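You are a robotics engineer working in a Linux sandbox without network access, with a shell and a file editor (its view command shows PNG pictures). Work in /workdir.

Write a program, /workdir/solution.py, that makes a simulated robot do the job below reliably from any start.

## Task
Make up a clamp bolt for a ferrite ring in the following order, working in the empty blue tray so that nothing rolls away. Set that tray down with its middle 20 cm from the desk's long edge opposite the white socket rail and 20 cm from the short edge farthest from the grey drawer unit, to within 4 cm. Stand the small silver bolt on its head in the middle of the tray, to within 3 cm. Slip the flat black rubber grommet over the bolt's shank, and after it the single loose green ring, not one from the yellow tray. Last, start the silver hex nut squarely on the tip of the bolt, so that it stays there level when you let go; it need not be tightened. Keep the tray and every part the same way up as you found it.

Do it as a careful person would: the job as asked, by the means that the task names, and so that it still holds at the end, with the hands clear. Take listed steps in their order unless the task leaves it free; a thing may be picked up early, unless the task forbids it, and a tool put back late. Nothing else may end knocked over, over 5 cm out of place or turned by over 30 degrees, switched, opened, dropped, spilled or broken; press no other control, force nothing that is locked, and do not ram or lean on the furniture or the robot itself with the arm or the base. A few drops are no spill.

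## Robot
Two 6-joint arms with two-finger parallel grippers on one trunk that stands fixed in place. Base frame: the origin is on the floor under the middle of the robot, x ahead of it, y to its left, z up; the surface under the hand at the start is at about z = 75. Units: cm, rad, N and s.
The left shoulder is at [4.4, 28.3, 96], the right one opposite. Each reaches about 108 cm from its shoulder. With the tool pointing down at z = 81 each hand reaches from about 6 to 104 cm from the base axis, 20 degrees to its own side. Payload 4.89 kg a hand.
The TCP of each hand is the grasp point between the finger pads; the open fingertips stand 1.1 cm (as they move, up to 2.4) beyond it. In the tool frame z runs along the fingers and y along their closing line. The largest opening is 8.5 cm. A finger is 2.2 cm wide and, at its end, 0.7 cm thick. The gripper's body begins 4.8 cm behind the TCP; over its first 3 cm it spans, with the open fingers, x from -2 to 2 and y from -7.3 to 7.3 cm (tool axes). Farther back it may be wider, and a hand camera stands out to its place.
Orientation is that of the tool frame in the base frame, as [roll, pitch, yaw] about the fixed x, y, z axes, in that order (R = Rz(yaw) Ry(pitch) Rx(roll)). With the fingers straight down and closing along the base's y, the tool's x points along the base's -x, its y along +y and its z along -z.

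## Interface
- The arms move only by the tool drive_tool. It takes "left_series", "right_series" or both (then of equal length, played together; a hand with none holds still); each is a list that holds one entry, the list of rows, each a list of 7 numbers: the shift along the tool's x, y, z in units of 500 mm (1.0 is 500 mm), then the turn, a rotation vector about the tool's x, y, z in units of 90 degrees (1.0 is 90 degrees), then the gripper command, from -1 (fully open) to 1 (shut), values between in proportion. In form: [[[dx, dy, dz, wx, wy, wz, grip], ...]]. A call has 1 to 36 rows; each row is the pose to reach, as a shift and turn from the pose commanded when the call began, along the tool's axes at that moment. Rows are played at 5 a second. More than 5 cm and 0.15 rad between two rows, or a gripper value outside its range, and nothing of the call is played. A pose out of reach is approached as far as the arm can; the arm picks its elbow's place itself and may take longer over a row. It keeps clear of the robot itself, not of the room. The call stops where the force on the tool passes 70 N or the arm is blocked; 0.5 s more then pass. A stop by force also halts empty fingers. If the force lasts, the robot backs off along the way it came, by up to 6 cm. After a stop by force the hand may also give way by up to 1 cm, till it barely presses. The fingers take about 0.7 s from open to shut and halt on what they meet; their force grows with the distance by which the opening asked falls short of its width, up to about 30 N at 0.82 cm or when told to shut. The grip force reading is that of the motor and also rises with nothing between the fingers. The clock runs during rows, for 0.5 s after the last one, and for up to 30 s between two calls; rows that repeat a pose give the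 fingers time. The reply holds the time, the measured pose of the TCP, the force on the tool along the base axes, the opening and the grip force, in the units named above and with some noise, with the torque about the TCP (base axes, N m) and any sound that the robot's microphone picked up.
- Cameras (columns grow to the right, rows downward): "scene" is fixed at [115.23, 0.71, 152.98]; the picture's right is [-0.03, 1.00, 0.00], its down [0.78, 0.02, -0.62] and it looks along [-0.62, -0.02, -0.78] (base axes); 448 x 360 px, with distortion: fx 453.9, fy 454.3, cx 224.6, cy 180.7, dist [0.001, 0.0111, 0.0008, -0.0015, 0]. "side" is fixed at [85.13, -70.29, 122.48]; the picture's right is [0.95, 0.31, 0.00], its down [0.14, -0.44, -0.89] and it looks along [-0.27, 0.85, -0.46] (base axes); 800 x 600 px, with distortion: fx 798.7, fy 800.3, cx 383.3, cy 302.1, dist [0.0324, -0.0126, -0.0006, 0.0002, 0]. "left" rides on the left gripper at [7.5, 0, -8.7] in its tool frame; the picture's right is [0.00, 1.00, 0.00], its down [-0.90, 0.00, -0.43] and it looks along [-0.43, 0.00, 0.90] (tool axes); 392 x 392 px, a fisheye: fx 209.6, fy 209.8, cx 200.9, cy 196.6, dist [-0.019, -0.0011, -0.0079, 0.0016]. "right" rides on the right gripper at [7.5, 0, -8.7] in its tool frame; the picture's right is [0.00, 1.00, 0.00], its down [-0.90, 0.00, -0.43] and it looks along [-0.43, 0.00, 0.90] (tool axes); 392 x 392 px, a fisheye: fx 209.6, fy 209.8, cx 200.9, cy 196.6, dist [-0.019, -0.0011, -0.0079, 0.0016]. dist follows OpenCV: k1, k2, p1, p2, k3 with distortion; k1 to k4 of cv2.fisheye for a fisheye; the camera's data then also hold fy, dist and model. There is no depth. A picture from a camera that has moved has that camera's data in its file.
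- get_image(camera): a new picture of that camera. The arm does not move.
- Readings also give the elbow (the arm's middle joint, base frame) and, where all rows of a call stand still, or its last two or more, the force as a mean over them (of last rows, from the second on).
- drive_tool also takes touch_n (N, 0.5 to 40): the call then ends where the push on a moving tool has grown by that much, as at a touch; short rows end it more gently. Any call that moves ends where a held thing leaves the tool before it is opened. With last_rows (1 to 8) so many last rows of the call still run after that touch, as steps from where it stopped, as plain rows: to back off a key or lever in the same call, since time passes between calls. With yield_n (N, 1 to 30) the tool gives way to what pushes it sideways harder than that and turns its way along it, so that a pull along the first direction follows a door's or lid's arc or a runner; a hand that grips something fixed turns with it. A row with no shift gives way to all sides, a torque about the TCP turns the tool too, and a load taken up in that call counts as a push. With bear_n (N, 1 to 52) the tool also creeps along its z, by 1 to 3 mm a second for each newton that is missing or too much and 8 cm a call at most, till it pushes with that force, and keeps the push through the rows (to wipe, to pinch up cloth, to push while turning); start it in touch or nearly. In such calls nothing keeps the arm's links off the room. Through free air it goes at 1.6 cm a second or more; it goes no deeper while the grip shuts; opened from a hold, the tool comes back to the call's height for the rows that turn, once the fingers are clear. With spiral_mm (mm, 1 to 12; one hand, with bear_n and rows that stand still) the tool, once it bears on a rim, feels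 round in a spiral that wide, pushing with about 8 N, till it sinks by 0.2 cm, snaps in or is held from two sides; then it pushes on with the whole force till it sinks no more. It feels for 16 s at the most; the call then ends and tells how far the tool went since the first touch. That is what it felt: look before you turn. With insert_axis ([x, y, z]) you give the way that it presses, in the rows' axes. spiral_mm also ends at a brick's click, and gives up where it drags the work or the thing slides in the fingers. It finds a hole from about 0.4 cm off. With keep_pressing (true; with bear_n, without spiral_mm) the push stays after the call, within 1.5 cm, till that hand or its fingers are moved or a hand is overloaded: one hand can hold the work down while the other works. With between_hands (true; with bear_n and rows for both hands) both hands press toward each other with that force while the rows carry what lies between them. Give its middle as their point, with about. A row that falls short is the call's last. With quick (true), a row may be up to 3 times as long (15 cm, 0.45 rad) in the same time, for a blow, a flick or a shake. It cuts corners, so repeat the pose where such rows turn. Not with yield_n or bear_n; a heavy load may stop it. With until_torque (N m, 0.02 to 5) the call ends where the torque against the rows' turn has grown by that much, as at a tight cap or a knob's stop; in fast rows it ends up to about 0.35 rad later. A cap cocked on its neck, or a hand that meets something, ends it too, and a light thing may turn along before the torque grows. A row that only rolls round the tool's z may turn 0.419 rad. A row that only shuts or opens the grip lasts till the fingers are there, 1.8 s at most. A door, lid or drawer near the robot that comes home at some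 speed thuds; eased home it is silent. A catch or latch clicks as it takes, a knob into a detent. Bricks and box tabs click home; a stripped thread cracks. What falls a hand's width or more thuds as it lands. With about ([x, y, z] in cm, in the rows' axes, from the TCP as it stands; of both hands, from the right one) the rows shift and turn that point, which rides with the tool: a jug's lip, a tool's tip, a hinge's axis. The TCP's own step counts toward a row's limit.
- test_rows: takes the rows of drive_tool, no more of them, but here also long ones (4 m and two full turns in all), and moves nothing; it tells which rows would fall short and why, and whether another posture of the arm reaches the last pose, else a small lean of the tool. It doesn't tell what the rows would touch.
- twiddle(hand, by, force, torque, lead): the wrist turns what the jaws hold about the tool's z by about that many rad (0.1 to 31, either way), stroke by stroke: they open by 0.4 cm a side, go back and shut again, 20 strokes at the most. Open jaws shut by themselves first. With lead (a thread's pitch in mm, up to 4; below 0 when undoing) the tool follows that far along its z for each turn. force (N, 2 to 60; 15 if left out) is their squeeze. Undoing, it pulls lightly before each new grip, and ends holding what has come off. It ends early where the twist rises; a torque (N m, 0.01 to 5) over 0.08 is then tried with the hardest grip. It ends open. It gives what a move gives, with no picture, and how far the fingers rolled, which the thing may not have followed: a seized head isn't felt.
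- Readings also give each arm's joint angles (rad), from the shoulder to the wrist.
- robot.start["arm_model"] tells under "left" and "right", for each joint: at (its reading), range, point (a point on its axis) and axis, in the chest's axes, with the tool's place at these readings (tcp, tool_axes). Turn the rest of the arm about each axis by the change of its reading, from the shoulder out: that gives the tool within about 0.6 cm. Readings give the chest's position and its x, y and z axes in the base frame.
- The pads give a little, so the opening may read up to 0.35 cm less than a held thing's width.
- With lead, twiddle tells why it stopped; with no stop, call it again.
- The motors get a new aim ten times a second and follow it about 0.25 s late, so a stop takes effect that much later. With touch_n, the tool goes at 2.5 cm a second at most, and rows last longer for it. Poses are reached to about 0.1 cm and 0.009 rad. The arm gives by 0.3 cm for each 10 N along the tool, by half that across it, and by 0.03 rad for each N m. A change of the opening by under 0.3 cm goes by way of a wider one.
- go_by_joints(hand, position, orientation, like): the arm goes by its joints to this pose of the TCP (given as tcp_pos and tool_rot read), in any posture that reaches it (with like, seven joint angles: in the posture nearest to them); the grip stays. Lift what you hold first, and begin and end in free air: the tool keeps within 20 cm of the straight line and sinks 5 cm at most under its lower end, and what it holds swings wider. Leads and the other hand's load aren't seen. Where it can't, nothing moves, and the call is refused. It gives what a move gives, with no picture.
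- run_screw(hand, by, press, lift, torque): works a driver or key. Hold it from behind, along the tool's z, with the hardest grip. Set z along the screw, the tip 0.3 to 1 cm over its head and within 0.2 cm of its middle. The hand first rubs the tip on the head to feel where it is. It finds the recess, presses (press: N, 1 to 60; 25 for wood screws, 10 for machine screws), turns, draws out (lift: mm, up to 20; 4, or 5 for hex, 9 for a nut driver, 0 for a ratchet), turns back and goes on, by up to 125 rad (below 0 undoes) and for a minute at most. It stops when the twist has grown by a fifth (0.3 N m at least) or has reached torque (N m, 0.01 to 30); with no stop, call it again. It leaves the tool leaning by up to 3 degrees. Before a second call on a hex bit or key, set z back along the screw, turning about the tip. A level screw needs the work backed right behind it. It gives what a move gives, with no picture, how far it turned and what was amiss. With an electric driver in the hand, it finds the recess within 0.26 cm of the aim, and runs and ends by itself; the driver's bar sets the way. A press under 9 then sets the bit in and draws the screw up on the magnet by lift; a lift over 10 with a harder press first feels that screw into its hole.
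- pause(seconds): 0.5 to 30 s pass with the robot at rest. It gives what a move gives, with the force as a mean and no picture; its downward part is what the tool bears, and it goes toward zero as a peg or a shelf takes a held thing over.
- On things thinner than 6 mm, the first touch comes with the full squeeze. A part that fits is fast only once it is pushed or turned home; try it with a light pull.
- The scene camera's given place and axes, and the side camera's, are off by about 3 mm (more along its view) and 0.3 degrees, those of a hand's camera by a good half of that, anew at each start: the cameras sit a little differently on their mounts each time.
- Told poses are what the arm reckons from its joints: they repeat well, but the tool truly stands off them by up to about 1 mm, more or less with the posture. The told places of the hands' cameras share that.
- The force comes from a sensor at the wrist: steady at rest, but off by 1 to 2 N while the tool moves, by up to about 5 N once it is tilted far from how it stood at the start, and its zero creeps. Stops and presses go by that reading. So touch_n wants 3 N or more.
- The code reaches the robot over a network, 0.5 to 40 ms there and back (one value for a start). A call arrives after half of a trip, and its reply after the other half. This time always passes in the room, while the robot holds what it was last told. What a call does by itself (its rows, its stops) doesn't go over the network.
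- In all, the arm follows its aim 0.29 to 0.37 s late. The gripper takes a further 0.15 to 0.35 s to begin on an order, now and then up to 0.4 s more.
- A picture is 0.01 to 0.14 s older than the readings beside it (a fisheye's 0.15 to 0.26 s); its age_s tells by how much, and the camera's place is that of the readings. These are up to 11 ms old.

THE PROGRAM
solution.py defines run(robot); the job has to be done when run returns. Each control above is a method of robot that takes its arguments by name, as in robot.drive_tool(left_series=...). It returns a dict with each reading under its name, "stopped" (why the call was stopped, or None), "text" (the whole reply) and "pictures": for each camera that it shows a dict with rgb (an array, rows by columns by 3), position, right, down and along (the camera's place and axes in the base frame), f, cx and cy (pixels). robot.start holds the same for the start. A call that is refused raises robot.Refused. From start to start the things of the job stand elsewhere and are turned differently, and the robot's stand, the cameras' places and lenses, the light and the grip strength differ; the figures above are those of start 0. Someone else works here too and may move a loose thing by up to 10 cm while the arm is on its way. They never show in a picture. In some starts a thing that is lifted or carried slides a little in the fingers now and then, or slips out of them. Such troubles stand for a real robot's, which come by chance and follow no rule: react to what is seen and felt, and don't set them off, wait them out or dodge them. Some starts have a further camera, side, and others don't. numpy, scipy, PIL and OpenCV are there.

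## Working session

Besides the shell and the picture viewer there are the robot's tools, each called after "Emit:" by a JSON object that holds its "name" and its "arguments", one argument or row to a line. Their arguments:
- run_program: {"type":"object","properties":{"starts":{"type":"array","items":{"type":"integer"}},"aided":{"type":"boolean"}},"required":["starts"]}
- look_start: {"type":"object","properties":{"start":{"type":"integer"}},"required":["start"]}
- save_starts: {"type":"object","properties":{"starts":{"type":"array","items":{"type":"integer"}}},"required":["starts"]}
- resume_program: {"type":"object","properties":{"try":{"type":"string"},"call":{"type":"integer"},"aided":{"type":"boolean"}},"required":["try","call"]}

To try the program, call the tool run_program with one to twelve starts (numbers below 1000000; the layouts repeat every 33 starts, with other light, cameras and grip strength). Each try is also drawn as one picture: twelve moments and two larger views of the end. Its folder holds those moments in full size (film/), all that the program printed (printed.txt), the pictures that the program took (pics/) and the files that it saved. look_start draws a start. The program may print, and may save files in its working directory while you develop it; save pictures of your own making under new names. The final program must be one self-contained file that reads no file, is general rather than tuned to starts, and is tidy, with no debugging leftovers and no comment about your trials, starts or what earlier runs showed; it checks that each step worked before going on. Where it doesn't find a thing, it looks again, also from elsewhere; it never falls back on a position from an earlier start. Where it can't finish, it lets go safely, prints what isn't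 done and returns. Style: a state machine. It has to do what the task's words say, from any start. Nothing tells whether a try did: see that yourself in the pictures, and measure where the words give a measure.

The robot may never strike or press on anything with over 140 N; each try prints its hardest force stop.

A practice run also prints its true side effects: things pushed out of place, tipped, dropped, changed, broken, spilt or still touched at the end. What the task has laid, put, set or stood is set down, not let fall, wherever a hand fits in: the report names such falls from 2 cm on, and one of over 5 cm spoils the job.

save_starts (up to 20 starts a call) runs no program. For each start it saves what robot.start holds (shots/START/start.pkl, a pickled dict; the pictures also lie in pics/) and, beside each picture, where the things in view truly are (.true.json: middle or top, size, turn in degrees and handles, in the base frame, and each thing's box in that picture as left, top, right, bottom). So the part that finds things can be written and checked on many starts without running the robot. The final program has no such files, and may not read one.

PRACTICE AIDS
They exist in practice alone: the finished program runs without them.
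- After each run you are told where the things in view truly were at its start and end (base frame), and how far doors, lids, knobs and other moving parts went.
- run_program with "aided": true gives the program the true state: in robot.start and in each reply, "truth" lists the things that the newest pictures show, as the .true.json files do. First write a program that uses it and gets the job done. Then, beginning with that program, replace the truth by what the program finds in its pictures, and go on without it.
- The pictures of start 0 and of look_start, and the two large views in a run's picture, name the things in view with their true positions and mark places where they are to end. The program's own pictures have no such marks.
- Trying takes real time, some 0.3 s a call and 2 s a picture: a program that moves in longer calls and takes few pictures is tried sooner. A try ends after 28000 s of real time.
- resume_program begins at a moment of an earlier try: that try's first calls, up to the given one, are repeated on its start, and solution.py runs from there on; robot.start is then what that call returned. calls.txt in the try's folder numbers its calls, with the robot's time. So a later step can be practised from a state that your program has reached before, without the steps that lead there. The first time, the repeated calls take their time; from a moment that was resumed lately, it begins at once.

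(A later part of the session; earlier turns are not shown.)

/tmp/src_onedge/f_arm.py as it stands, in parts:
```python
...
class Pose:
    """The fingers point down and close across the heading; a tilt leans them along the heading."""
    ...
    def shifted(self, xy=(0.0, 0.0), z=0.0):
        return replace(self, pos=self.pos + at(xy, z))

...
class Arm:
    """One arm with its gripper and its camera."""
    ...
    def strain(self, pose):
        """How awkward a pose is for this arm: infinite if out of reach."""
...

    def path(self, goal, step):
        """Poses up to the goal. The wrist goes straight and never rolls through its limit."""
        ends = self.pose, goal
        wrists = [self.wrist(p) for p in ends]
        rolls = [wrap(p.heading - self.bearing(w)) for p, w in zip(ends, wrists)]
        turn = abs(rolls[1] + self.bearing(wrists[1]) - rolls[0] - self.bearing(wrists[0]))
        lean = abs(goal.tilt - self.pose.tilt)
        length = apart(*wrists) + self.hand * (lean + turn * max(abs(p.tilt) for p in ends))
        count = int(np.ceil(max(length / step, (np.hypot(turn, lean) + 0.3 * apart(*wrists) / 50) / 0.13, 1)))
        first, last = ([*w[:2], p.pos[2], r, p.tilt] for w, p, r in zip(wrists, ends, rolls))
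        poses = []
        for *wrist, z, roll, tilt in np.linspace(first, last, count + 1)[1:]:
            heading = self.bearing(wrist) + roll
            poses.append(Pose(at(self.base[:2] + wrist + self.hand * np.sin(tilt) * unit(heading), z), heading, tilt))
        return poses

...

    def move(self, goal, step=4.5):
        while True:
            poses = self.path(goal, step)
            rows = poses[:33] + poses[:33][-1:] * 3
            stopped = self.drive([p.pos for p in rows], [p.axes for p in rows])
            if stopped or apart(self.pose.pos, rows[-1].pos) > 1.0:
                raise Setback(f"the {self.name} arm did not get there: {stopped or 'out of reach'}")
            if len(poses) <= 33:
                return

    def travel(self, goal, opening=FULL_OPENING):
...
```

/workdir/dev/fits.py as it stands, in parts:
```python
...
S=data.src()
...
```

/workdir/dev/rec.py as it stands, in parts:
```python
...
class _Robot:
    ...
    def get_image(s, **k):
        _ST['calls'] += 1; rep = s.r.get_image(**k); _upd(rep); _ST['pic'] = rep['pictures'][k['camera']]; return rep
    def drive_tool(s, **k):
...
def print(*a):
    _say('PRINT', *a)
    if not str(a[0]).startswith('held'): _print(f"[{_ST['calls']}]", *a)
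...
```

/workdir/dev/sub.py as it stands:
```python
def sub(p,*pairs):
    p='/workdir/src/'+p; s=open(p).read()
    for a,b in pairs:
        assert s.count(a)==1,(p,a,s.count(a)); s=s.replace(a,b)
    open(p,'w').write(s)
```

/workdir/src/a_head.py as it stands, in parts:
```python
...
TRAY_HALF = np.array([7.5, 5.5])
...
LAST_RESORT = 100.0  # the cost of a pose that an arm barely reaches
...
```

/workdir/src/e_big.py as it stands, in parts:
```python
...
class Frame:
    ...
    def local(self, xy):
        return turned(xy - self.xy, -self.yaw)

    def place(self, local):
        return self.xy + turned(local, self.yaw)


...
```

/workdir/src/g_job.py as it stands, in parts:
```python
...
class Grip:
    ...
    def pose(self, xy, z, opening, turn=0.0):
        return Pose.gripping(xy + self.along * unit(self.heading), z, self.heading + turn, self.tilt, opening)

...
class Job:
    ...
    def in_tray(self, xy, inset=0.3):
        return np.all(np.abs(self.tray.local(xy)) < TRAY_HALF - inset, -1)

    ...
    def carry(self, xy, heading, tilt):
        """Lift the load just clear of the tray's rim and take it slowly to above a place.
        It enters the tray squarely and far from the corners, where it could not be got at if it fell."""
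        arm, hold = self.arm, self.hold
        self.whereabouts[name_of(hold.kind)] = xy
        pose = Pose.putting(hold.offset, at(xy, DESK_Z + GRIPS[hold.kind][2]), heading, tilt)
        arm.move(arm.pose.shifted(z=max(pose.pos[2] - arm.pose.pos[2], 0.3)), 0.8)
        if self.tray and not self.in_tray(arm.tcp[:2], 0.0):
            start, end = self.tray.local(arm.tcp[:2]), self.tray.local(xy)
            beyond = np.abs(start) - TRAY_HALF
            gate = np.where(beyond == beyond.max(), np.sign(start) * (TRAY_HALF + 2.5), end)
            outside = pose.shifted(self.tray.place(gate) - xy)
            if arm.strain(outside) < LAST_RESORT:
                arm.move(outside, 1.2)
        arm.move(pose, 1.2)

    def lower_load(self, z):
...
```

```bash
cd /workdir; cp solution.py /tmp/dev044.py; cat > solution.py <<'EOF'
import numpy as np
from scipy.spatial.transform import Rotation
def show(rep):
    R=Rotation.from_euler('xyz',rep['right_tool_rot']).as_matrix()
    for t in rep.get('truth') or []:
        if 'grommet' in t['name']: print(rep['time'],rep['right_tcp_pos'],np.round(R[:,2],2),rep['right_width'],t['centre'],t['tilt'],t['foot_top_z'],((np.array(t['centre'])-rep['right_tcp_pos'])@R).round(2),rep['stopped'] if 'stopped' in rep else '')
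def run(robot):
    show(robot.start)
    r=robot.get_image(camera='right'); print([ (t['name'],t['centre'],t['tilt']) for t in r['truth'] if 'grommet' in t['name'] or 'tray' in t['name']])
    print(robot.start['right_tcp_pos'],robot.start['right_tool_rot'],robot.start['right_width'])
    show(robot.pause(seconds=1))
EOF
```

```text
(no output)
```

Emit:
{"name": "resume_program", "arguments": {
  "try": "044_start544",
  "call": 100,
  "aided": true
}}

```text
start 544: the program crashed; ended at 276 s after 1 calls; force stops 0; side effects: grommet is still touched; picture: runs/045_start544/film.png
truly, at the start (base frame, cm): blue board tray middle [73.0, 17.1, 76.1], turned -101.0 degrees; M6 bolt middle [89.4, 27.0, 76.0], turned -75.0 degrees; blue board tray top [73.0, 17.1, 75.2], turned -101.0 degrees; rubber grommet middle [91.9, 3.5, 75.2], turned -175.0 degrees; green ferrite ring middle [90.9, -13.3, 75.5], turned 172.0 degrees; M6 nut middle [80.5, -22.8, 75.2], turned -27.0 degrees; gate transformer board middle [87.4, -40.8, 76.4], turned 40.0 degrees; transformer wire middle [89.1, -36.0, 75.3]; transformer wire middle [89.4, -35.9, 75.3]; blue plug middle [86.8, -45.3, 76.0], turned -131.0 degrees
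truly, at the end (base frame, cm): blue board tray middle [66.4, -3.5, 76.1], turned 179.0 degrees; M6 bolt middle [66.2, -3.4, 76.2], turned -128.0 degrees; blue board tray top [66.4, -3.5, 75.2], turned 179.0 degrees; rubber grommet middle [76.2, -3.2, 77.9], turned 142.0 degrees; green ferrite ring middle [90.9, -13.3, 75.5], turned 172.0 degrees; M6 nut middle [80.5, -22.8, 75.2], turned -27.0 degrees; brass spacer middle [90.9, -2.5, 75.5], turned -135.0 degrees; supply lead plug middle [101.5, 6.7, 75.3], turned -135.0 degrees; green plug middle [87.1, -31.9, 75.3], turned -98.0 degrees; driver power lead middle [103.5, -19.7, 75.2]; number 4 gate lead middle [103.4, -20.0, 75.2]; number 2 gate lead middle [104.3, -20.6, 75.3]; driver board middle [94.4, -31.5, 76.0], turned 47.0 degrees; 4A gate lead plug middle [98.6, -28.2, 75.3], turned -155.0 degrees; number 3 gate lead middle [104.9, -20.7, 75.3]; number 1 gate lead middle [105.5, -20.6, 75.2]
275.9 [75.82, -3.33, 80.39] [ 0.39  0.   -0.92] 1.57 [76.2, -3.2, 77.9] 0 [77.6, 78.1] [-0.61 -0.13  2.44] None
Traceback (most recent call last):
  File "solution.py", line 9, in run
    r=robot.get_image(camera='right'); print([ (t['name'],t['centre'],t['tilt']) for t in r['truth'] if 'grommet' in t['name'] or 'tray' in t['name']])
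                                                          ~^^^^^^^^^^
KeyError: 'centre'
```

```bash
cd /workdir; cat > solution.py <<'EOF'
import numpy as np
from scipy.spatial.transform import Rotation
def show(rep):
    R=Rotation.from_euler('xyz',rep['right_tool_rot']).as_matrix()
    for t in rep.get('truth') or []:
        if 'grommet' in t['name']: print(rep['time'],rep['right_tcp_pos'],np.round(R[:,2],2),rep['right_width'],t['centre'],t['tilt'],t['foot_top_z'],((np.array(t['centre'])-rep['right_tcp_pos'])@R).round(2),rep['stopped'] if 'stopped' in rep else '')
def run(robot):
    show(robot.start); print(robot.start['text'][:500])
EOF
cat runs/044_start544/calls.txt | sed -n 101p; ls runs/044_start544
```

```text
101 277.3 s drive_tool
calls.txt
film
film.png
log.pkl
pics
printed.txt
solution.py
trace.txt
```

Emit:
{"name": "resume_program", "arguments": {
  "try": "044_start544",
  "call": 101,
  "aided": true
}}

```text
start 544: the program ran to its end; ended at 278 s after 0 calls; force stops 0; side effects: grommet is still touched; picture: runs/046_start544/film.png
truly, at the start (base frame, cm): blue board tray middle [73.0, 17.1, 76.1], turned -101.0 degrees; M6 bolt middle [89.4, 27.0, 76.0], turned -75.0 degrees; blue board tray top [73.0, 17.1, 75.2], turned -101.0 degrees; rubber grommet middle [91.9, 3.5, 75.2], turned -175.0 degrees; green ferrite ring middle [90.9, -13.3, 75.5], turned 172.0 degrees; M6 nut middle [80.5, -22.8, 75.2], turned -27.0 degrees; gate transformer board middle [87.4, -40.8, 76.4], turned 40.0 degrees; transformer wire middle [89.1, -36.0, 75.3]; transformer wire middle [89.4, -35.9, 75.3]; blue plug middle [86.8, -45.3, 76.0], turned -131.0 degrees
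truly, at the end (base frame, cm): blue board tray middle [66.4, -3.5, 76.1], turned 179.0 degrees; M6 bolt middle [66.2, -3.4, 76.2], turned -128.0 degrees; blue board tray top [66.4, -3.5, 75.2], turned 179.0 degrees; rubber grommet middle [70.3, -3.2, 77.8], turned 142.0 degrees; green ferrite ring middle [90.9, -13.3, 75.5], turned 172.0 degrees; M6 nut middle [80.5, -22.8, 75.2], turned -27.0 degrees; brass spacer middle [90.9, -2.5, 75.5], turned -135.0 degrees; supply lead plug middle [101.5, 6.7, 75.3], turned -135.0 degrees; green plug middle [87.1, -31.9, 75.3], turned -98.0 degrees; driver board middle [94.4, -31.5, 76.0], turned 47.0 degrees; driver power lead middle [103.5, -19.7, 75.2]; number 4 gate lead middle [103.4, -20.0, 75.2]; driver dust cap middle [91.8, -33.8, 75.8], turned -43.0 degrees; 4A gate lead plug middle [98.6, -28.2, 75.3], turned -155.0 degrees; transformer wire middle [89.1, -36.0, 75.3]; transformer wire middle [89.4, -35.9, 75.3]
278.1 [69.98, -3.31, 80.32] [ 0.39  0.   -0.92] 1.57 [70.3, -3.2, 77.8] 0 [77.6, 78.1] [-0.68 -0.11  2.45] None
time: 278.1
left_tcp_pos: [45.09, 52.51, 97.99]
left_tool_rot: [3.141, 0.0, 3.136]
left_contact_force: [0.7, -0.1, 0.2]
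left_mean force: [0.46, -0.12, 0.25]
left_torque: [0.03, 0.11, 0.0]
left_width: 8.53
left_gripper_force: 0.0
left_joint angles: [-0.6, -0.185, 0.0, 2.164, 1.979, 1.571, -0.606]
left_elbow: [-0.01, 37.0, 137.8]
right_tcp_pos: [69.98, -3.31, 80.32]
right_tool_rot: [-3.141, -0.398, 0.002]
right_contact_force: [1.0, 1.2, -0.6]
right_mean force: [0.64, 0.78, -0.84]
right_torque: [-0
```

```bash
cd /workdir; cat > solution.py <<'EOF'
import numpy as np
from scipy.spatial.transform import Rotation
def show(tag,rep):
    R=Rotation.from_euler('xyz',rep['right_tool_rot']).as_matrix(); o=[]
    for t in rep.get('truth') or []:
        if 'grommet' in t['name']: o+=[t['centre'],t['tilt'],((np.array(t['centre'])-rep['right_tcp_pos'])@R).round(2)]
        if 'blue board tray' in t['name'] and 'centre' in t: o+=[t['centre'],t['yaw']]
    print(tag,rep['time'],rep['right_tcp_pos'],rep['right_width'],*o,(rep.get('stopped') or '')[:60])
def run(robot):
    rep=robot.start; show('start',rep); g=1-2*0.96/8.5
    def go(to,n,**k):
        nonlocal rep
        p=np.array(rep['right_tcp_pos']); R=Rotation.from_euler('xyz',rep['right_tool_rot']).as_matrix()
        rows=[[*((np.array(to)-p)*min(i/n,1))@R/50,0,0,0,g] for i in range(1,n+4)]
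        rep=robot.drive_tool(right_series=[np.array(rows).tolist()],**k)
    for z in (80.38,80.38,80.28,80.18,80.08,79.98,79.88):
        go([75.82,-3.33,z],2); go([75.82,-3.33,z],1); show('at',rep)
        go([69.9,-3.33,z],5); show(' in',rep)
        if rep['stopped']: return
        go([69.9,-3.33,81],2); go([75.82,-3.33,81],6)
        if rep['stopped']: show('back',rep); return
EOF
```

```text
(no output)
```

Emit:
{"name": "resume_program", "arguments": {
  "try": "044_start544",
  "call": 100,
  "aided": true
}}

```text
start 544: the program ran to its end; ended at 343 s after 35 calls; force stops 0; side effects: none; picture: runs/047_start544/film.png
truly, at the start (base frame, cm): blue board tray middle [73.0, 17.1, 76.1], turned -101.0 degrees; M6 bolt middle [89.4, 27.0, 76.0], turned -75.0 degrees; blue board tray top [73.0, 17.1, 75.2], turned -101.0 degrees; rubber grommet middle [91.9, 3.5, 75.2], turned -175.0 degrees; green ferrite ring middle [90.9, -13.3, 75.5], turned 172.0 degrees; M6 nut middle [80.5, -22.8, 75.2], turned -27.0 degrees; gate transformer board middle [87.4, -40.8, 76.4], turned 40.0 degrees; transformer wire middle [89.1, -36.0, 75.3]; transformer wire middle [89.4, -35.9, 75.3]; blue plug middle [86.8, -45.3, 76.0], turned -131.0 degrees
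truly, at the end (base frame, cm): blue board tray middle [61.9, -3.6, 76.1], turned -180.0 degrees; M6 bolt middle [61.8, -3.5, 76.2], turned -127.0 degrees; blue board tray top [61.9, -3.6, 75.2], turned -180.0 degrees; rubber grommet middle [71.2, -3.3, 75.2], turned 136.0 degrees; green ferrite ring middle [90.9, -13.3, 75.5], turned 172.0 degrees; M6 nut middle [80.5, -22.8, 75.2], turned -27.0 degrees; brass spacer middle [90.9, -2.5, 75.5], turned -135.0 degrees; supply lead plug middle [101.5, 6.7, 75.3], turned -135.0 degrees; green plug middle [87.1, -31.9, 75.3], turned -98.0 degrees; driver power lead middle [103.5, -19.7, 75.2]; number 4 gate lead middle [103.4, -20.0, 75.2]; number 2 gate lead middle [104.3, -20.6, 75.3]; driver board middle [94.4, -31.5, 76.0], turned 47.0 degrees; 4A gate lead plug middle [98.6, -28.2, 75.3], turned -155.0 degrees; number 3 gate lead middle [104.9, -20.7, 75.3]; number 1 gate lead middle [105.5, -20.6, 75.2]
start 275.9 [75.82, -3.33, 80.39] 1.57 [66.4, -3.5, 76.1] 179.0 [76.2, -3.2, 77.9] 0 [-0.61 -0.13  2.44] 
at 279.0 [75.82, -3.34, 80.38] 1.57 [66.4, -3.5, 76.1] 179.0 [76.2, -3.2, 77.9] 0 [-0.61 -0.14  2.43] 
 in 281.2 [69.95, -3.28, 80.32] 1.57 [66.4, -3.5, 76.1] 179.0 [70.3, -3.2, 77.8] 0 [-0.65 -0.08  2.46] 
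at 288.5 [75.84, -3.35, 80.3] 1.57 [66.4, -3.5, 76.1] 179.0 [76.2, -3.3, 77.8] 0 [-0.64 -0.05  2.44] 
 in 290.7 [69.87, -3.28, 80.4] 1.57 [66.4, -3.5, 76.1] 179.0 [70.2, -3.2, 77.9] 0 [-0.66 -0.08  2.43] 
at 297.9 [75.84, -3.28, 80.27] 1.57 [66.4, -3.5, 76.1] 179.0 [76.2, -3.2, 77.8] 0 [-0.63 -0.08  2.42] 
 in 300.2 [69.85, -3.41, 80.35] 1.57 [66.4, -3.5, 76.1] 179.0 [70.2, -3.3, 77.8] 0 [-0.67 -0.11  2.49] 
at 307.4 [75.83, -3.38, 80.22] 1.57 [66.4, -3.5, 76.1] 179.0 [76.2, -3.3, 77.7] 0 [-0.64 -0.08  2.47] 
 in 309.7 [69.91, -3.28, 80.14] 1.57 [66.4, -3.5, 76.1] 179.0 [70.3, -3.2, 77.6] 0 [-0.62 -0.08  2.49] 
at 316.9 [75.83, -3.25, 80.09] 1.57 [66.4, -3.5, 76.1] 179.0 [76.2, -3.2, 77.6] 0 [-0.62 -0.05  2.44] 
 in 319.1 [69.86, -3.33, 80.05] 1.57 [66.4, -3.5, 76.1] 179.0 [70.2, -3.3, 77.6] 0 [-0.64 -0.03  2.39] 
at 326.4 [75.85, -3.33, 79.99] 1.57 [66.4, -3.5, 76.1] 179.0 [76.2, -3.2, 77.5] 0 [-0.64 -0.13  2.43] 
 in 328.6 [69.9, -3.34, 79.89] 1.57 [61.9, -3.6, 76.1] -180.0 [70.2, -3.3, 77.4] 0 [-0.69 -0.04  2.41] 
at 335.9 [75.82, -3.33, 79.87] 1.57 [61.9, -3.6, 76.1] -180.0 [76.2, -3.2, 77.4] 0 [-0.61 -0.13  2.42] 
 in 338.1 [69.88, -3.34, 79.88] 1.57 [61.9, -3.6, 76.1] -180.0 [70.2, -3.3, 77.3] 0 [-0.7  -0.04  2.5 ]
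```

```bash
cd /workdir; python - <<'EOF'
import sys; sys.path.insert(0,'dev')
from sub import sub
sub('f_arm.py',('''    def path(self, goal, step):
        """Poses up to the goal. The wrist goes straight and never rolls through its limit."""
        ends = self.pose, goal
        wrists''','''    def path(self, ends, step):
        """Poses from one end to the other. The wrist goes straight and never rolls through its limit."""
        wrists'''),
('lean = abs(goal.tilt - self.pose.tilt)','lean = abs(ends[1].tilt - ends[0].tilt)'),
('''    def move(self, goal, step=4.5):
        while True:
            poses = self.path(goal, step)
            rows = poses[:33] + poses[:33][-1:] * 3
            stopped''','''    def move(self, goal, step=4.5, via=()):
        poses = [pose for ends in zip([self.pose, *via], [*via, goal]) for pose in self.path(ends, step)]
        for stretch in np.array_split(poses, np.ceil(len(poses) / 33)):
            rows = [*stretch, *[stretch[-1]] * 3]
            stopped'''),
('''            if len(poses) <= 33:
                return
''',''))
sub('g_job.py',('''        if self.tray and not self.in_tray(arm.tcp[:2], 0.0):
            start, end = self.tray.local(arm.tcp[:2]), self.tray.local(xy)
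            beyond = np.abs(start) - TRAY_HALF
            gate = np.where(beyond == beyond.max(), np.sign(start) * (TRAY_HALF + 2.5), end)
            outside = pose.shifted(self.tray.place(gate) - xy)
            if arm.strain(outside) < LAST_RESORT:
                arm.move(outside, 1.2)
        arm.move(pose, 1.2)
''','''        via = []
        if self.tray and not self.in_tray(arm.tcp[:2], 0.0):
            start, end = self.tray.local(arm.tcp[:2]), self.tray.local(xy)
            beyond = np.abs(start) - TRAY_HALF
            gate = np.where(beyond == beyond.max(), np.sign(start) * (TRAY_HALF + 2.5), end)
            via = [pose.shifted(self.tray.place(gate) - xy)]
        arm.move(pose, 1.2, [p for p in via if arm.strain(p) < LAST_RESORT])
'''))
EOF
./build.sh dev; python - <<'EOF'
import sys; sys.path.insert(0,'/workdir/dev')
from mock import *
class RR(R):
    def drive_tool(s,**k): raise SystemExit(print(len(k['right_series'][0]),np.round(k['right_series'][0][:2],3)))
a=S.Arm(RR(0),'right'); a.move(S.Pose(np.array([80,0,85.]),2.),1.2,[S.Pose(np.array([80,-20,85.]),2.)])
EOF
```

```text
1500 solution.py
22 [[-0.02   0.002  0.013  0.     0.    -0.064 -1.   ]
 [-0.039  0.004  0.027  0.     0.    -0.127 -1.   ]]Traceback (most recent call last):
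  File "sol", line 736, in drive
  File "<stdin>", line 4, in drive_tool
SystemExit: None

During handling of the above exception, another exception occurred:

Traceback (most recent call last):
  File "<stdin>", line 5, in <module>
  File "sol", line 750, in move
  File "sol", line 737, in drive
AttributeError: 'RR' object has no attribute 'Refused'
```

Emit:
{"name": "run_program", "arguments": {
  "starts": [544,545,546,547,548,549,550,551,552,553],
  "aided": true
}}

```text
start 544: the program ran to its end; ended at 862 s after 332 calls; force stops 0; side effects: none; picture: runs/048_start544/film.png
truly, at the start (base frame, cm): blue board tray middle [73.0, 17.1, 76.1], turned -101.0 degrees; M6 bolt middle [89.4, 27.0, 76.0], turned -75.0 degrees; blue board tray top [73.0, 17.1, 75.2], turned -101.0 degrees; rubber grommet middle [91.9, 3.5, 75.2], turned -175.0 degrees; green ferrite ring middle [90.9, -13.3, 75.5], turned 172.0 degrees; M6 nut middle [80.5, -22.8, 75.2], turned -27.0 degrees; gate transformer board middle [87.4, -40.8, 76.4], turned 40.0 degrees; transformer wire middle [89.1, -36.0, 75.3]; transformer wire middle [89.4, -35.9, 75.3]; blue plug middle [86.8, -45.3, 76.0], turned -131.0 degrees
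truly, at the end (base frame, cm): blue board tray middle [66.2, -3.2, 76.1], turned -31.0 degrees; desk top top [123.7, 24.8, 75.0], turned -135.0 degrees; M6 bolt middle [66.2, -3.2, 76.2], turned -90.0 degrees; blue board tray top [66.2, -3.2, 75.2], turned -31.0 degrees; rubber grommet middle [66.2, -3.1, 75.9], turned -54.0 degrees; green ferrite ring middle [66.2, -3.1, 76.6], turned 172.0 degrees; M6 nut middle [66.2, -3.1, 77.5], turned 100.0 degrees
truly, parts that move: bench supply current limit knob turns from 0 (shut) to 270 (open) degrees: 135 at the start, 135 to 135 on the way, 135 at the end; bench supply voltage knob turns from 0 (shut) to 270 (open) degrees: 0 at the start, 0 to 0 on the way, 0 at the end; bench supply power button slides from 0 (shut) to 2 (open) mm: -0 at the start, -0 to -0 on the way, -0 at the end; kit tester function knob turns from 0 (shut) to 270 (open) degrees: 0 at the start, 0 to 0 on the way, 0 at the end; pulse rate knob turns from 0 (shut) to 270 (open) degrees: 0 at the start, 0 to 0 on the way, 0 at the end
[38] SET_TRAY: the load slipped out of the fingers
[248] START_NUT: the load slipped out of the fingers
b(66.2,-3.2,76.2) g(66.2,-3.1,75.9) n(66.2,-3.1,77.5) r(66.2,-3.1,76.6) t(66.2,-3.2,76.1) calls 332 pics 75 cpu 46

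start 545: the program ran to its end; ended at 771 s after 300 calls; force stops 0; side effects: none; picture: runs/048_start545/film.png
truly, at the start (base frame, cm): blue board tray middle [105.9, 30.3, 76.1], turned 41.0 degrees; desk top top [127.3, 21.2, 75.0], turned -135.0 degrees; M6 bolt middle [105.6, -9.3, 76.0], turned -50.0 degrees; blue board tray top [105.9, 30.3, 75.2], turned 41.0 degrees; rubber grommet middle [84.3, 14.8, 75.2], turned -17.0 degrees; green ferrite ring middle [89.6, 1.2, 75.5], turned -73.0 degrees; M6 nut middle [75.4, -35.1, 75.2], turned -16.0 degrees; green plug middle [90.6, -35.4, 75.3], turned -98.0 degrees; transformer wire middle [92.7, -39.5, 75.3]; transformer wire middle [92.9, -39.5, 75.3]
truly, at the end (base frame, cm): blue board tray middle [70.8, -7.6, 76.1], turned -28.0 degrees; M6 bolt middle [70.7, -7.6, 76.2], turned -105.0 degrees; blue board tray top [70.8, -7.6, 75.2], turned -28.0 degrees; rubber grommet middle [70.7, -7.6, 75.9], turned -25.0 degrees; green ferrite ring middle [70.8, -7.7, 76.6], turned -112.0 degrees; M6 nut middle [70.7, -7.6, 77.5], turned 70.0 degrees
truly, parts that move: bench supply voltage knob turns from 0 (shut) to 270 (open) degrees: 0 at the start, 0 to 0 on the way, 0 at the end; bench supply current limit knob turns from 0 (shut) to 270 (open) degrees: 135 at the start, 135 to 135 on the way, 135 at the end; bench supply power button slides from 0 (shut) to 2 (open) mm: -0 at the start, -0 to -0 on the way, -0 at the end; kit tester function knob turns from 0 (shut) to 270 (open) degrees: 0 at the start, 0 to 0 on the way, 0 at the end; pulse rate knob turns from 0 (shut) to 270 (open) degrees: 0 at the start, 0 to 0 on the way, 0 at the end; pulse width knob turns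 from 0 (shut) to 270 (open) degrees: 0 at the start, 0 to 0 on the way, 0 at the end
b(70.7,-7.6,76.2) g(70.7,-7.6,75.9) n(70.7,-7.6,77.5) r(70.8,-7.7,76.6) t(70.8,-7.6,76.1) calls 300 pics 59 cpu 36

start 546: the program ran to its end; ended at 609 s after 227 calls; force stops 0; side effects: none; picture: runs/048_start546/film.png
truly, at the start (base frame, cm): blue board tray middle [89.1, 18.4, 76.1], turned -121.0 degrees; desk top top [116.7, 17.7, 75.0], turned -135.0 degrees; M6 bolt middle [84.5, 5.7, 76.0], turned -39.0 degrees; blue board tray top [89.1, 18.4, 75.2], turned -121.0 degrees; rubber grommet middle [71.8, 6.0, 75.2], turned 122.0 degrees; green ferrite ring middle [61.0, 10.9, 75.5], turned 78.0 degrees; M6 nut middle [92.4, -12.8, 75.2], turned -107.0 degrees; green plug middle [80.0, -38.9, 75.3], turned -98.0 degrees; brass spacer middle [83.5, -2.9, 75.5], turned -135.0 degrees; transformer wire middle [82.1, -43.1, 75.3]; transformer wire middle [82.3, -43.0, 75.3]; driver dust cap middle [84.7, -40.8, 75.8], turned -43.0 degrees; driver board middle [87.3, -38.5, 76.0], turned 47.0 degrees; gate transformer board middle [80.3, -47.9, 76.4], turned 40.0 degrees; 4A gate lead plug middle [91.5, -35.3, 75.3], turned -155.0 degrees; blue plug middle [79.7, -52.4, 76.0], turned -131.0 degrees
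truly, at the end (base frame, cm): blue board tray middle [60.3, -10.2, 76.1], turned -151.0 degrees; desk top top [116.7, 17.7, 75.0], turned -135.0 degrees; M6 bolt middle [60.3, -10.1, 76.2], turned -64.0 degrees; blue board tray top [60.3, -10.2, 75.2], turned -151.0 degrees; rubber grommet middle [60.3, -10.1, 75.9], turned 87.0 degrees; green ferrite ring middle [60.4, -10.1, 76.6], turned 67.0 degrees; M6 nut middle [60.4, -10.1, 77.5], turned -160.0 degrees; gate transformer board middle [80.3, -47.9, 76.4], turned 40.0 degrees; green plug middle [80.0, -38.9, 75.3], turned -98.0 degrees; transformer wire middle [82.1, -43.1, 75.3]; transformer wire middle [82.3, -43.0, 75.3]
truly, parts that move: bench supply voltage knob turns from 0 (shut) to 270 (open) degrees: 0 at the start, 0 to 0 on the way, 0 at the end; bench supply current limit knob turns from 0 (shut) to 270 (open) degrees: 135 at the start, 135 to 135 on the way, 135 at the end; bench supply power button slides from 0 (shut) to 2 (open) mm: -0 at the start, -0 to -0 on the way, -0 at the end; kit tester function knob turns from 0 (shut) to 270 (open) degrees: 0 at the start, 0 to 0 on the way, 0 at the end; yellow-ringed fibre plug's bayonet sleeve turns from 90 (shut) to 0 (open) degrees: 0 at the start, 0 to 0 on the way, 0 at the end; pulse rate knob turns from 0 (shut) to 270 (open) degrees: 0 at the start, 0 to 0 on the way, 0 at the end
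b(60.3,-10.1,76.2) g(60.3,-10.1,75.9) n(60.4,-10.1,77.5) r(60.4,-10.1,76.6) t(60.3,-10.2,76.1) calls 227 pics 47 cpu 31

start 547: the program ran to its end; ended at 893 s after 350 calls; force stops 0; side effects: none; picture: runs/048_start547/film.png
truly, at the start (base frame, cm): blue board tray middle [84.2, 16.6, 76.1], turned 170.0 degrees; desk top top [120.2, 21.2, 75.0], turned -135.0 degrees; M6 bolt middle [76.7, -23.0, 76.0], turned 36.0 degrees; blue board tray top [84.2, 16.6, 75.2], turned 170.0 degrees; rubber grommet middle [88.8, 29.0, 75.2], turned -178.0 degrees; green ferrite ring middle [68.9, -32.4, 75.5], turned -111.0 degrees; M6 nut middle [88.5, -15.3, 75.2], turned -62.0 degrees; green plug middle [83.6, -35.4, 75.3], turned -98.0 degrees; gate transformer board middle [83.8, -44.4, 76.4], turned 40.0 degrees; transformer wire middle [85.6, -39.5, 75.3]; transformer wire middle [85.9, -39.4, 75.3]; driver dust cap middle [88.3, -37.3, 75.8], turned -43.0 degrees; blue plug middle [83.3, -48.8, 76.0], turned -131.0 degrees; brass spacer middle [84.9, -8.5, 75.5], turned -135.0 degrees; driver board middle [90.9, -35.0, 76.0], turned 47.0 degrees; supply lead plug middle [98.0, 3.2, 75.3], turned -135.0 degrees
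truly, at the end (base frame, cm): blue board tray middle [63.6, -6.6, 76.1], turned 179.0 degrees; desk top top [120.2, 21.2, 75.0], turned -135.0 degrees; M6 bolt middle [63.4, -6.5, 76.2], turned 51.0 degrees; blue board tray top [63.6, -6.6, 75.2], turned 179.0 degrees; rubber grommet middle [63.4, -6.4, 75.9], turned -175.0 degrees; green ferrite ring middle [63.5, -6.4, 76.6], turned -74.0 degrees; M6 nut middle [63.4, -6.5, 77.5], turned -100.0 degrees
truly, parts that move: bench supply voltage knob turns from 0 (shut) to 270 (open) degrees: 0 at the start, 0 to 0 on the way, 0 at the end; bench supply current limit knob turns from 0 (shut) to 270 (open) degrees: 135 at the start, 135 to 135 on the way, 135 at the end; bench supply power button slides from 0 (shut) to 2 (open) mm: -0 at the start, -0 to -0 on the way, -0 at the end; kit tester function knob turns from 0 (shut) to 270 (open) degrees: 0 at the start, 0 to 0 on the way, 0 at the end; yellow-ringed fibre plug's bayonet sleeve turns from 90 (shut) to 0 (open) degrees: 0 at the start, 0 to 0 on the way, 0 at the end; pulse rate knob turns from 0 (shut) to 270 (open) degrees: 0 at the start, 0 to 0 on the way, 0 at the end
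[43] SET_TRAY: the load slipped out of the fingers
[78] STAND_BOLT: the load slipped out of the fingers
[111] STAND_BOLT: the load slipped out of the fingers
b(63.4,-6.5,76.2) g(63.4,-6.4,75.9) n(63.4,-6.5,77.5) r(63.5,-6.4,76.6) t(63.6,-6.6,76.1) calls 350 pics 78 cpu 48

start 548: the program ran to its end; ended at 688 s after 255 calls; force stops 0; side effects: none; picture: runs/048_start548/film.png
truly, at the start (base frame, cm): blue board tray middle [86.6, 30.9, 76.1], turned 63.0 degrees; M6 bolt middle [63.3, 10.4, 76.0], turned 95.0 degrees; blue board tray top [86.6, 30.9, 75.2], turned 63.0 degrees; rubber grommet middle [96.0, 20.2, 75.2], turned 135.0 degrees; green ferrite ring middle [76.9, 5.7, 75.5], turned -100.0 degrees; M6 nut middle [88.9, -29.9, 75.2], turned -83.0 degrees; brass spacer middle [83.8, -9.5, 75.5], turned -135.0 degrees; green plug middle [83.6, -35.4, 75.3], turned -98.0 degrees
truly, at the end (base frame, cm): blue board tray middle [63.5, -6.9, 76.1], turned 4.0 degrees; M6 bolt middle [63.5, -7.4, 76.2], turned 75.0 degrees; blue board tray top [63.5, -6.9, 75.2], turned 4.0 degrees; rubber grommet middle [63.4, -7.4, 75.9], turned 156.0 degrees; green ferrite ring middle [63.6, -7.3, 76.6], turned -99.0 degrees; M6 nut middle [63.4, -7.4, 77.5], turned -40.0 degrees; blue plug middle [83.3, -48.8, 76.0], turned -131.0 degrees; yellow plug middle [83.4, -48.9, 75.3], turned 48.0 degrees
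truly, parts that move: bench supply voltage knob turns from 0 (shut) to 270 (open) degrees: 0 at the start, 0 to 0 on the way, 0 at the end; bench supply current limit knob turns from 0 (shut) to 270 (open) degrees: 135 at the start, 135 to 135 on the way, 135 at the end; bench supply power button slides from 0 (shut) to 2 (open) mm: -0 at the start, -0 to -0 on the way, -0 at the end; kit tester function knob turns from 0 (shut) to 270 (open) degrees: 0 at the start, 0 to 0 on the way, 0 at the end; yellow-ringed fibre plug's bayonet sleeve turns from 90 (shut) to 0 (open) degrees: 0 at the start, 0 to 0 on the way, 0 at the end
b(63.5,-7.4,76.2) g(63.4,-7.4,75.9) n(63.4,-7.4,77.5) r(63.6,-7.3,76.6) t(63.5,-6.9,76.1) calls 255 pics 52 cpu 33

start 549: the program ran to its end; ended at 669 s after 249 calls; force stops 0; side effects: none; picture: runs/048_start549/film.png
truly, at the start (base frame, cm): blue board tray middle [102.4, 32.5, 76.1], turned 8.0 degrees; desk top top [127.3, 21.2, 75.0], turned -135.0 degrees; M6 bolt middle [91.1, 21.8, 76.0], turned 119.0 degrees; blue board tray top [102.4, 32.5, 75.2], turned 8.0 degrees; rubber grommet middle [95.7, -4.2, 75.2], turned -172.0 degrees; green ferrite ring middle [88.2, -13.0, 75.5], turned 22.0 degrees; M6 nut middle [78.3, -28.8, 75.2], turned 145.0 degrees
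truly, at the end (base frame, cm): blue board tray middle [70.9, -7.6, 76.1], turned -12.0 degrees; desk top top [127.3, 21.2, 75.0], turned -135.0 degrees; M6 bolt middle [70.7, -7.8, 76.2], turned 107.0 degrees; blue board tray top [70.9, -7.6, 75.2], turned -12.0 degrees; rubber grommet middle [70.7, -7.9, 75.9], turned 117.0 degrees; green ferrite ring middle [70.7, -7.9, 76.6], turned 22.0 degrees; M6 nut middle [70.7, -7.9, 77.5], turned 80.0 degrees
truly, parts that move: bench supply voltage knob turns from 0 (shut) to 270 (open) degrees: 0 at the start, 0 to 0 on the way, 0 at the end; bench supply current limit knob turns from 0 (shut) to 270 (open) degrees: 135 at the start, 135 to 135 on the way, 135 at the end; bench supply power button slides from 0 (shut) to 2 (open) mm: -0 at the start, -0 to -0 on the way, -0 at the end; pulse rate knob turns from 0 (shut) to 270 (open) degrees: 0 at the start, 0 to 0 on the way, 0 at the end; pulse width knob turns from 0 (shut) to 270 (open) degrees: 0 at the start, 0 to 0 on the way, 0 at the end; kit tester function knob turns from 0 (shut) to 270 (open) degrees: 0 at the start, 0 to 0 on the way, 0 at the end
[81] ADD_GROMMET: the load slipped out of the fingers
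b(70.7,-7.8,76.2) g(70.7,-7.9,75.9) n(70.7,-7.9,77.5) r(70.7,-7.9,76.6) t(70.9,-7.6,76.1) calls 249 pics 47 cpu 28

start 550: the program ran to its end; ended at 828 s after 328 calls; force stops 0; side effects: none; picture: runs/048_start550/film.png
truly, at the start (base frame, cm): blue board tray middle [86.2, 28.5, 76.1], turned 132.0 degrees; desk top top [120.2, 21.2, 75.0], turned -135.0 degrees; M6 bolt middle [82.9, 18.4, 76.0], turned -131.0 degrees; blue board tray top [86.2, 28.5, 75.2], turned 132.0 degrees; rubber grommet middle [81.8, -0.3, 75.2], turned -74.0 degrees; green ferrite ring middle [74.2, 0.9, 75.5], turned -134.0 degrees; M6 nut middle [70.4, 2.1, 75.2], turned -101.0 degrees; green plug middle [83.6, -35.4, 75.3], turned -98.0 degrees; transformer wire middle [85.6, -39.5, 75.3]; driver dust cap middle [88.3, -37.3, 75.8], turned -43.0 degrees; transformer wire middle [85.9, -39.4, 75.3]; driver board middle [90.9, -35.0, 76.0], turned 47.0 degrees; gate transformer board middle [83.8, -44.4, 76.4], turned 40.0 degrees; 4A gate lead plug middle [95.1, -31.7, 75.3], turned -155.0 degrees; power bridge board middle [95.4, -40.5, 77.8], turned 45.0 degrees; 3A gate lead plug middle [96.4, -32.3, 75.3], turned -178.0 degrees
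truly, at the end (base frame, cm): blue board tray middle [63.7, -7.0, 76.1], turned 142.0 degrees; desk top top [120.2, 21.2, 75.0], turned -135.0 degrees; M6 bolt middle [63.8, -6.9, 76.2], turned -132.0 degrees; blue board tray top [63.7, -7.0, 75.2], turned 142.0 degrees; rubber grommet middle [63.8, -6.9, 75.9], turned -75.0 degrees; green ferrite ring middle [63.8, -6.8, 76.6], turned -144.0 degrees; M6 nut middle [63.8, -6.9, 77.5], turned -40.0 degrees
truly, parts that move: bench supply voltage knob turns from 0 (shut) to 270 (open) degrees: 0 at the start, 0 to 0 on the way, 0 at the end; bench supply current limit knob turns from 0 (shut) to 270 (open) degrees: 135 at the start, 135 to 135 on the way, 135 at the end; bench supply power button slides from 0 (shut) to 2 (open) mm: -0 at the start, -0 to -0 on the way, -0 at the end; kit tester function knob turns from 0 (shut) to 270 (open) degrees: 0 at the start, 0 to 0 on the way, 0 at the end; yellow-ringed fibre plug's bayonet sleeve turns from 90 (shut) to 0 (open) degrees: 0 at the start, 0 to 0 on the way, 0 at the end; pulse rate knob turns from 0 (shut) to 270 (open) degrees: 0 at the start, 0 to 0 on the way, 0 at the end; pulse width knob turns from 0 (shut) to 270 (open) degrees: 0 at the start, 0 to 0 on the way, 0 at the end
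[95] ADD_GROMMET: the grommet is no longer where it was
b(63.8,-6.9,76.2) g(63.8,-6.9,75.9) n(63.8,-6.9,77.5) r(63.8,-6.8,76.6) t(63.7,-7.0,76.1) calls 328 pics 75 cpu 44

start 551: the program ran to its end; ended at 643 s after 253 calls; force stops 0; side effects: none; picture: runs/048_start551/film.png
truly, at the start (base frame, cm): blue board tray middle [80.0, 23.5, 76.1], turned 44.0 degrees; desk top top [113.1, 21.2, 75.0], turned -135.0 degrees; M6 bolt middle [75.7, -21.1, 76.0], turned -71.0 degrees; blue board tray top [80.0, 23.5, 75.2], turned 44.0 degrees; rubber grommet middle [89.2, 8.6, 75.2], turned -174.0 degrees; green ferrite ring middle [81.7, -21.6, 75.5], turned -90.0 degrees; M6 nut middle [44.1, -15.4, 75.2], turned -173.0 degrees; green plug middle [76.5, -35.4, 75.3], turned -98.0 degrees; gate transformer board middle [76.8, -44.4, 76.4], turned 40.0 degrees; transformer wire middle [78.5, -39.5, 75.3]; transformer wire middle [78.8, -39.4, 75.3]; blue plug middle [76.2, -48.8, 76.0], turned -131.0 degrees; driver board middle [83.8, -35.0, 76.0], turned 47.0 degrees; red pulse box middle [82.5, -49.2, 76.1], turned 45.0 degrees; power bridge board middle [88.3, -40.5, 77.8], turned 45.0 degrees; pulse box dust cap middle [85.9, -48.1, 76.2], turned 135.0 degrees
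truly, at the end (base frame, cm): blue board tray middle [57.2, -7.2, 76.1], turned 4.0 degrees; desk top top [113.1, 21.2, 75.0], turned -135.0 degrees; M6 bolt middle [57.4, -7.2, 76.2], turned -64.0 degrees; blue board tray top [57.2, -7.2, 75.2], turned 4.0 degrees; rubber grommet middle [57.5, -7.2, 75.9], turned 154.0 degrees; green ferrite ring middle [57.4, -7.2, 76.6], turned -80.0 degrees; M6 nut middle [57.4, -7.2, 77.5], turned -100.0 degrees; blue plug middle [76.2, -48.8, 76.0], turned -131.0 degrees; gate transformer board middle [76.8, -44.4, 76.4], turned 40.0 degrees; green plug middle [76.5, -35.4, 75.3], turned -98.0 degrees; transformer wire middle [78.5, -39.5, 75.3]; transformer wire middle [78.8, -39.4, 75.3]; red pulse box middle [82.5, -49.2, 76.1], turned 45.0 degrees; feedback sense lead middle [82.7, -53.0, 75.5]; overcurrent sense lead middle [82.8, -52.6, 75.5]
truly, parts that move: bench supply voltage knob turns from 0 (shut) to 270 (open) degrees: 0 at the start, 0 to 0 on the way, 0 at the end; bench supply current limit knob turns from 0 (shut) to 270 (open) degrees: 135 at the start, 135 to 135 on the way, 135 at the end; bench supply power button slides from 0 (shut) to 2 (open) mm: -0 at the start, -0 to -0 on the way, -0 at the end; kit tester function knob turns from 0 (shut) to 270 (open) degrees: 0 at the start, 0 to 0 on the way, 0 at the end; yellow-ringed fibre plug's bayonet sleeve turns from 90 (shut) to 0 (open) degrees: 0 at the start, 0 to 0 on the way, 0 at the end; pulse rate knob turns from 0 (shut) to 270 (open) degrees: 0 at the start, 0 to 0 on the way, 0 at the end
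b(57.4,-7.2,76.2) g(57.5,-7.2,75.9) n(57.4,-7.2,77.5) r(57.4,-7.2,76.6) t(57.2,-7.2,76.1) calls 253 pics 47 cpu 29

start 552: the program ran to its end; ended at 1011 s after 385 calls; force stops 0; side effects: none; picture: runs/048_start552/film.png
truly, at the start (base frame, cm): blue board tray middle [95.3, 42.3, 76.1], turned -86.0 degrees; M6 bolt middle [98.8, 22.9, 76.0], turned -16.0 degrees; blue board tray top [95.3, 42.3, 75.2], turned -86.0 degrees; rubber grommet middle [86.7, 18.1, 75.2], turned -144.0 degrees; green ferrite ring middle [69.8, 20.0, 75.5], turned -30.0 degrees; M6 nut middle [78.2, -13.3, 75.2], turned -109.0 degrees
truly, at the end (base frame, cm): blue board tray middle [66.7, -3.4, 76.1], turned -146.0 degrees; M6 bolt middle [66.3, -3.7, 76.2], turned -6.0 degrees; blue board tray top [66.7, -3.4, 75.2], turned -146.0 degrees; rubber grommet middle [66.3, -3.7, 75.9], turned 18.0 degrees; green ferrite ring middle [66.5, -3.8, 76.6], turned -80.0 degrees; M6 nut middle [66.3, -3.7, 77.5], turned -140.0 degrees
truly, parts that move: bench supply voltage knob turns from 0 (shut) to 270 (open) degrees: 0 at the start, 0 to 0 on the way, 0 at the end; bench supply current limit knob turns from 0 (shut) to 270 (open) degrees: 135 at the start, 135 to 135 on the way, 135 at the end; bench supply power button slides from 0 (shut) to 2 (open) mm: -0 at the start, -0 to -0 on the way, -0 at the end; kit tester function knob turns from 0 (shut) to 270 (open) degrees: 0 at the start, 0 to 0 on the way, 0 at the end
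[178] ADD_GROMMET: the grommet did not come down onto its seat
[232] ADD_GROMMET: the grommet did not come down onto its seat
b(66.3,-3.7,76.2) g(66.3,-3.7,75.9) n(66.3,-3.7,77.5) r(66.5,-3.8,76.6,T1) t(66.7,-3.4,76.1) calls 385 pics 75 cpu 44

start 553: the program ran to its end; ended at 630 s after 243 calls; force stops 0; side effects: none; picture: runs/048_start553/film.png
truly, at the start (base frame, cm): blue board tray middle [101.8, 37.5, 76.1], turned 1.0 degrees; desk top top [120.2, 21.2, 75.0], turned -135.0 degrees; M6 bolt middle [67.2, 6.1, 76.0], turned 172.0 degrees; blue board tray top [101.8, 37.5, 75.2], turned 1.0 degrees; rubber grommet middle [71.8, 5.9, 75.2], turned 73.0 degrees; green ferrite ring middle [92.8, -14.4, 75.5], turned 117.0 degrees; M6 nut middle [55.9, -18.1, 75.2], turned -60.0 degrees; green plug middle [83.6, -35.4, 75.3], turned -98.0 degrees; transformer wire middle [85.6, -39.5, 75.3]; transformer wire middle [85.9, -39.5, 75.3]; driver board middle [90.8, -35.0, 76.0], turned 47.0 degrees; gate transformer board middle [83.8, -44.4, 76.4], turned 40.0 degrees; brass spacer middle [93.4, -5.7, 75.5], turned -135.0 degrees; 4A gate lead plug middle [95.1, -31.8, 75.3], turned -155.0 degrees
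truly, at the end (base frame, cm): blue board tray middle [63.7, -6.6, 76.1], turned -19.0 degrees; desk top top [120.2, 21.2, 75.0], turned -135.0 degrees; M6 bolt middle [63.8, -5.9, 76.2], turned 174.0 degrees; blue board tray top [63.7, -6.6, 75.2], turned -19.0 degrees; rubber grommet middle [63.8, -5.9, 75.9], turned 34.0 degrees; green ferrite ring middle [63.8, -5.9, 76.6], turned 117.0 degrees; M6 nut middle [63.9, -5.9, 77.5], turned 20.0 degrees
truly, parts that move: bench supply voltage knob turns from 0 (shut) to 270 (open) degrees: 0 at the start, 0 to 0 on the way, 0 at the end; bench supply current limit knob turns from 0 (shut) to 270 (open) degrees: 135 at the start, 135 to 135 on the way, 135 at the end; bench supply power button slides from 0 (shut) to 2 (open) mm: -0 at the start, -0 to -0 on the way, -0 at the end; kit tester function knob turns from 0 (shut) to 270 (open) degrees: 0 at the start, 0 to 0 on the way, 0 at the end; yellow-ringed fibre plug's bayonet sleeve turns from 90 (shut) to 0 (open) degrees: 0 at the start, 0 to 0 on the way, 0 at the end
b(63.8,-5.9,76.2) g(63.8,-5.9,75.9) n(63.9,-5.9,77.5) r(63.8,-5.9,76.6) t(63.7,-6.6,76.1) calls 243 pics 47 cpu 28
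```

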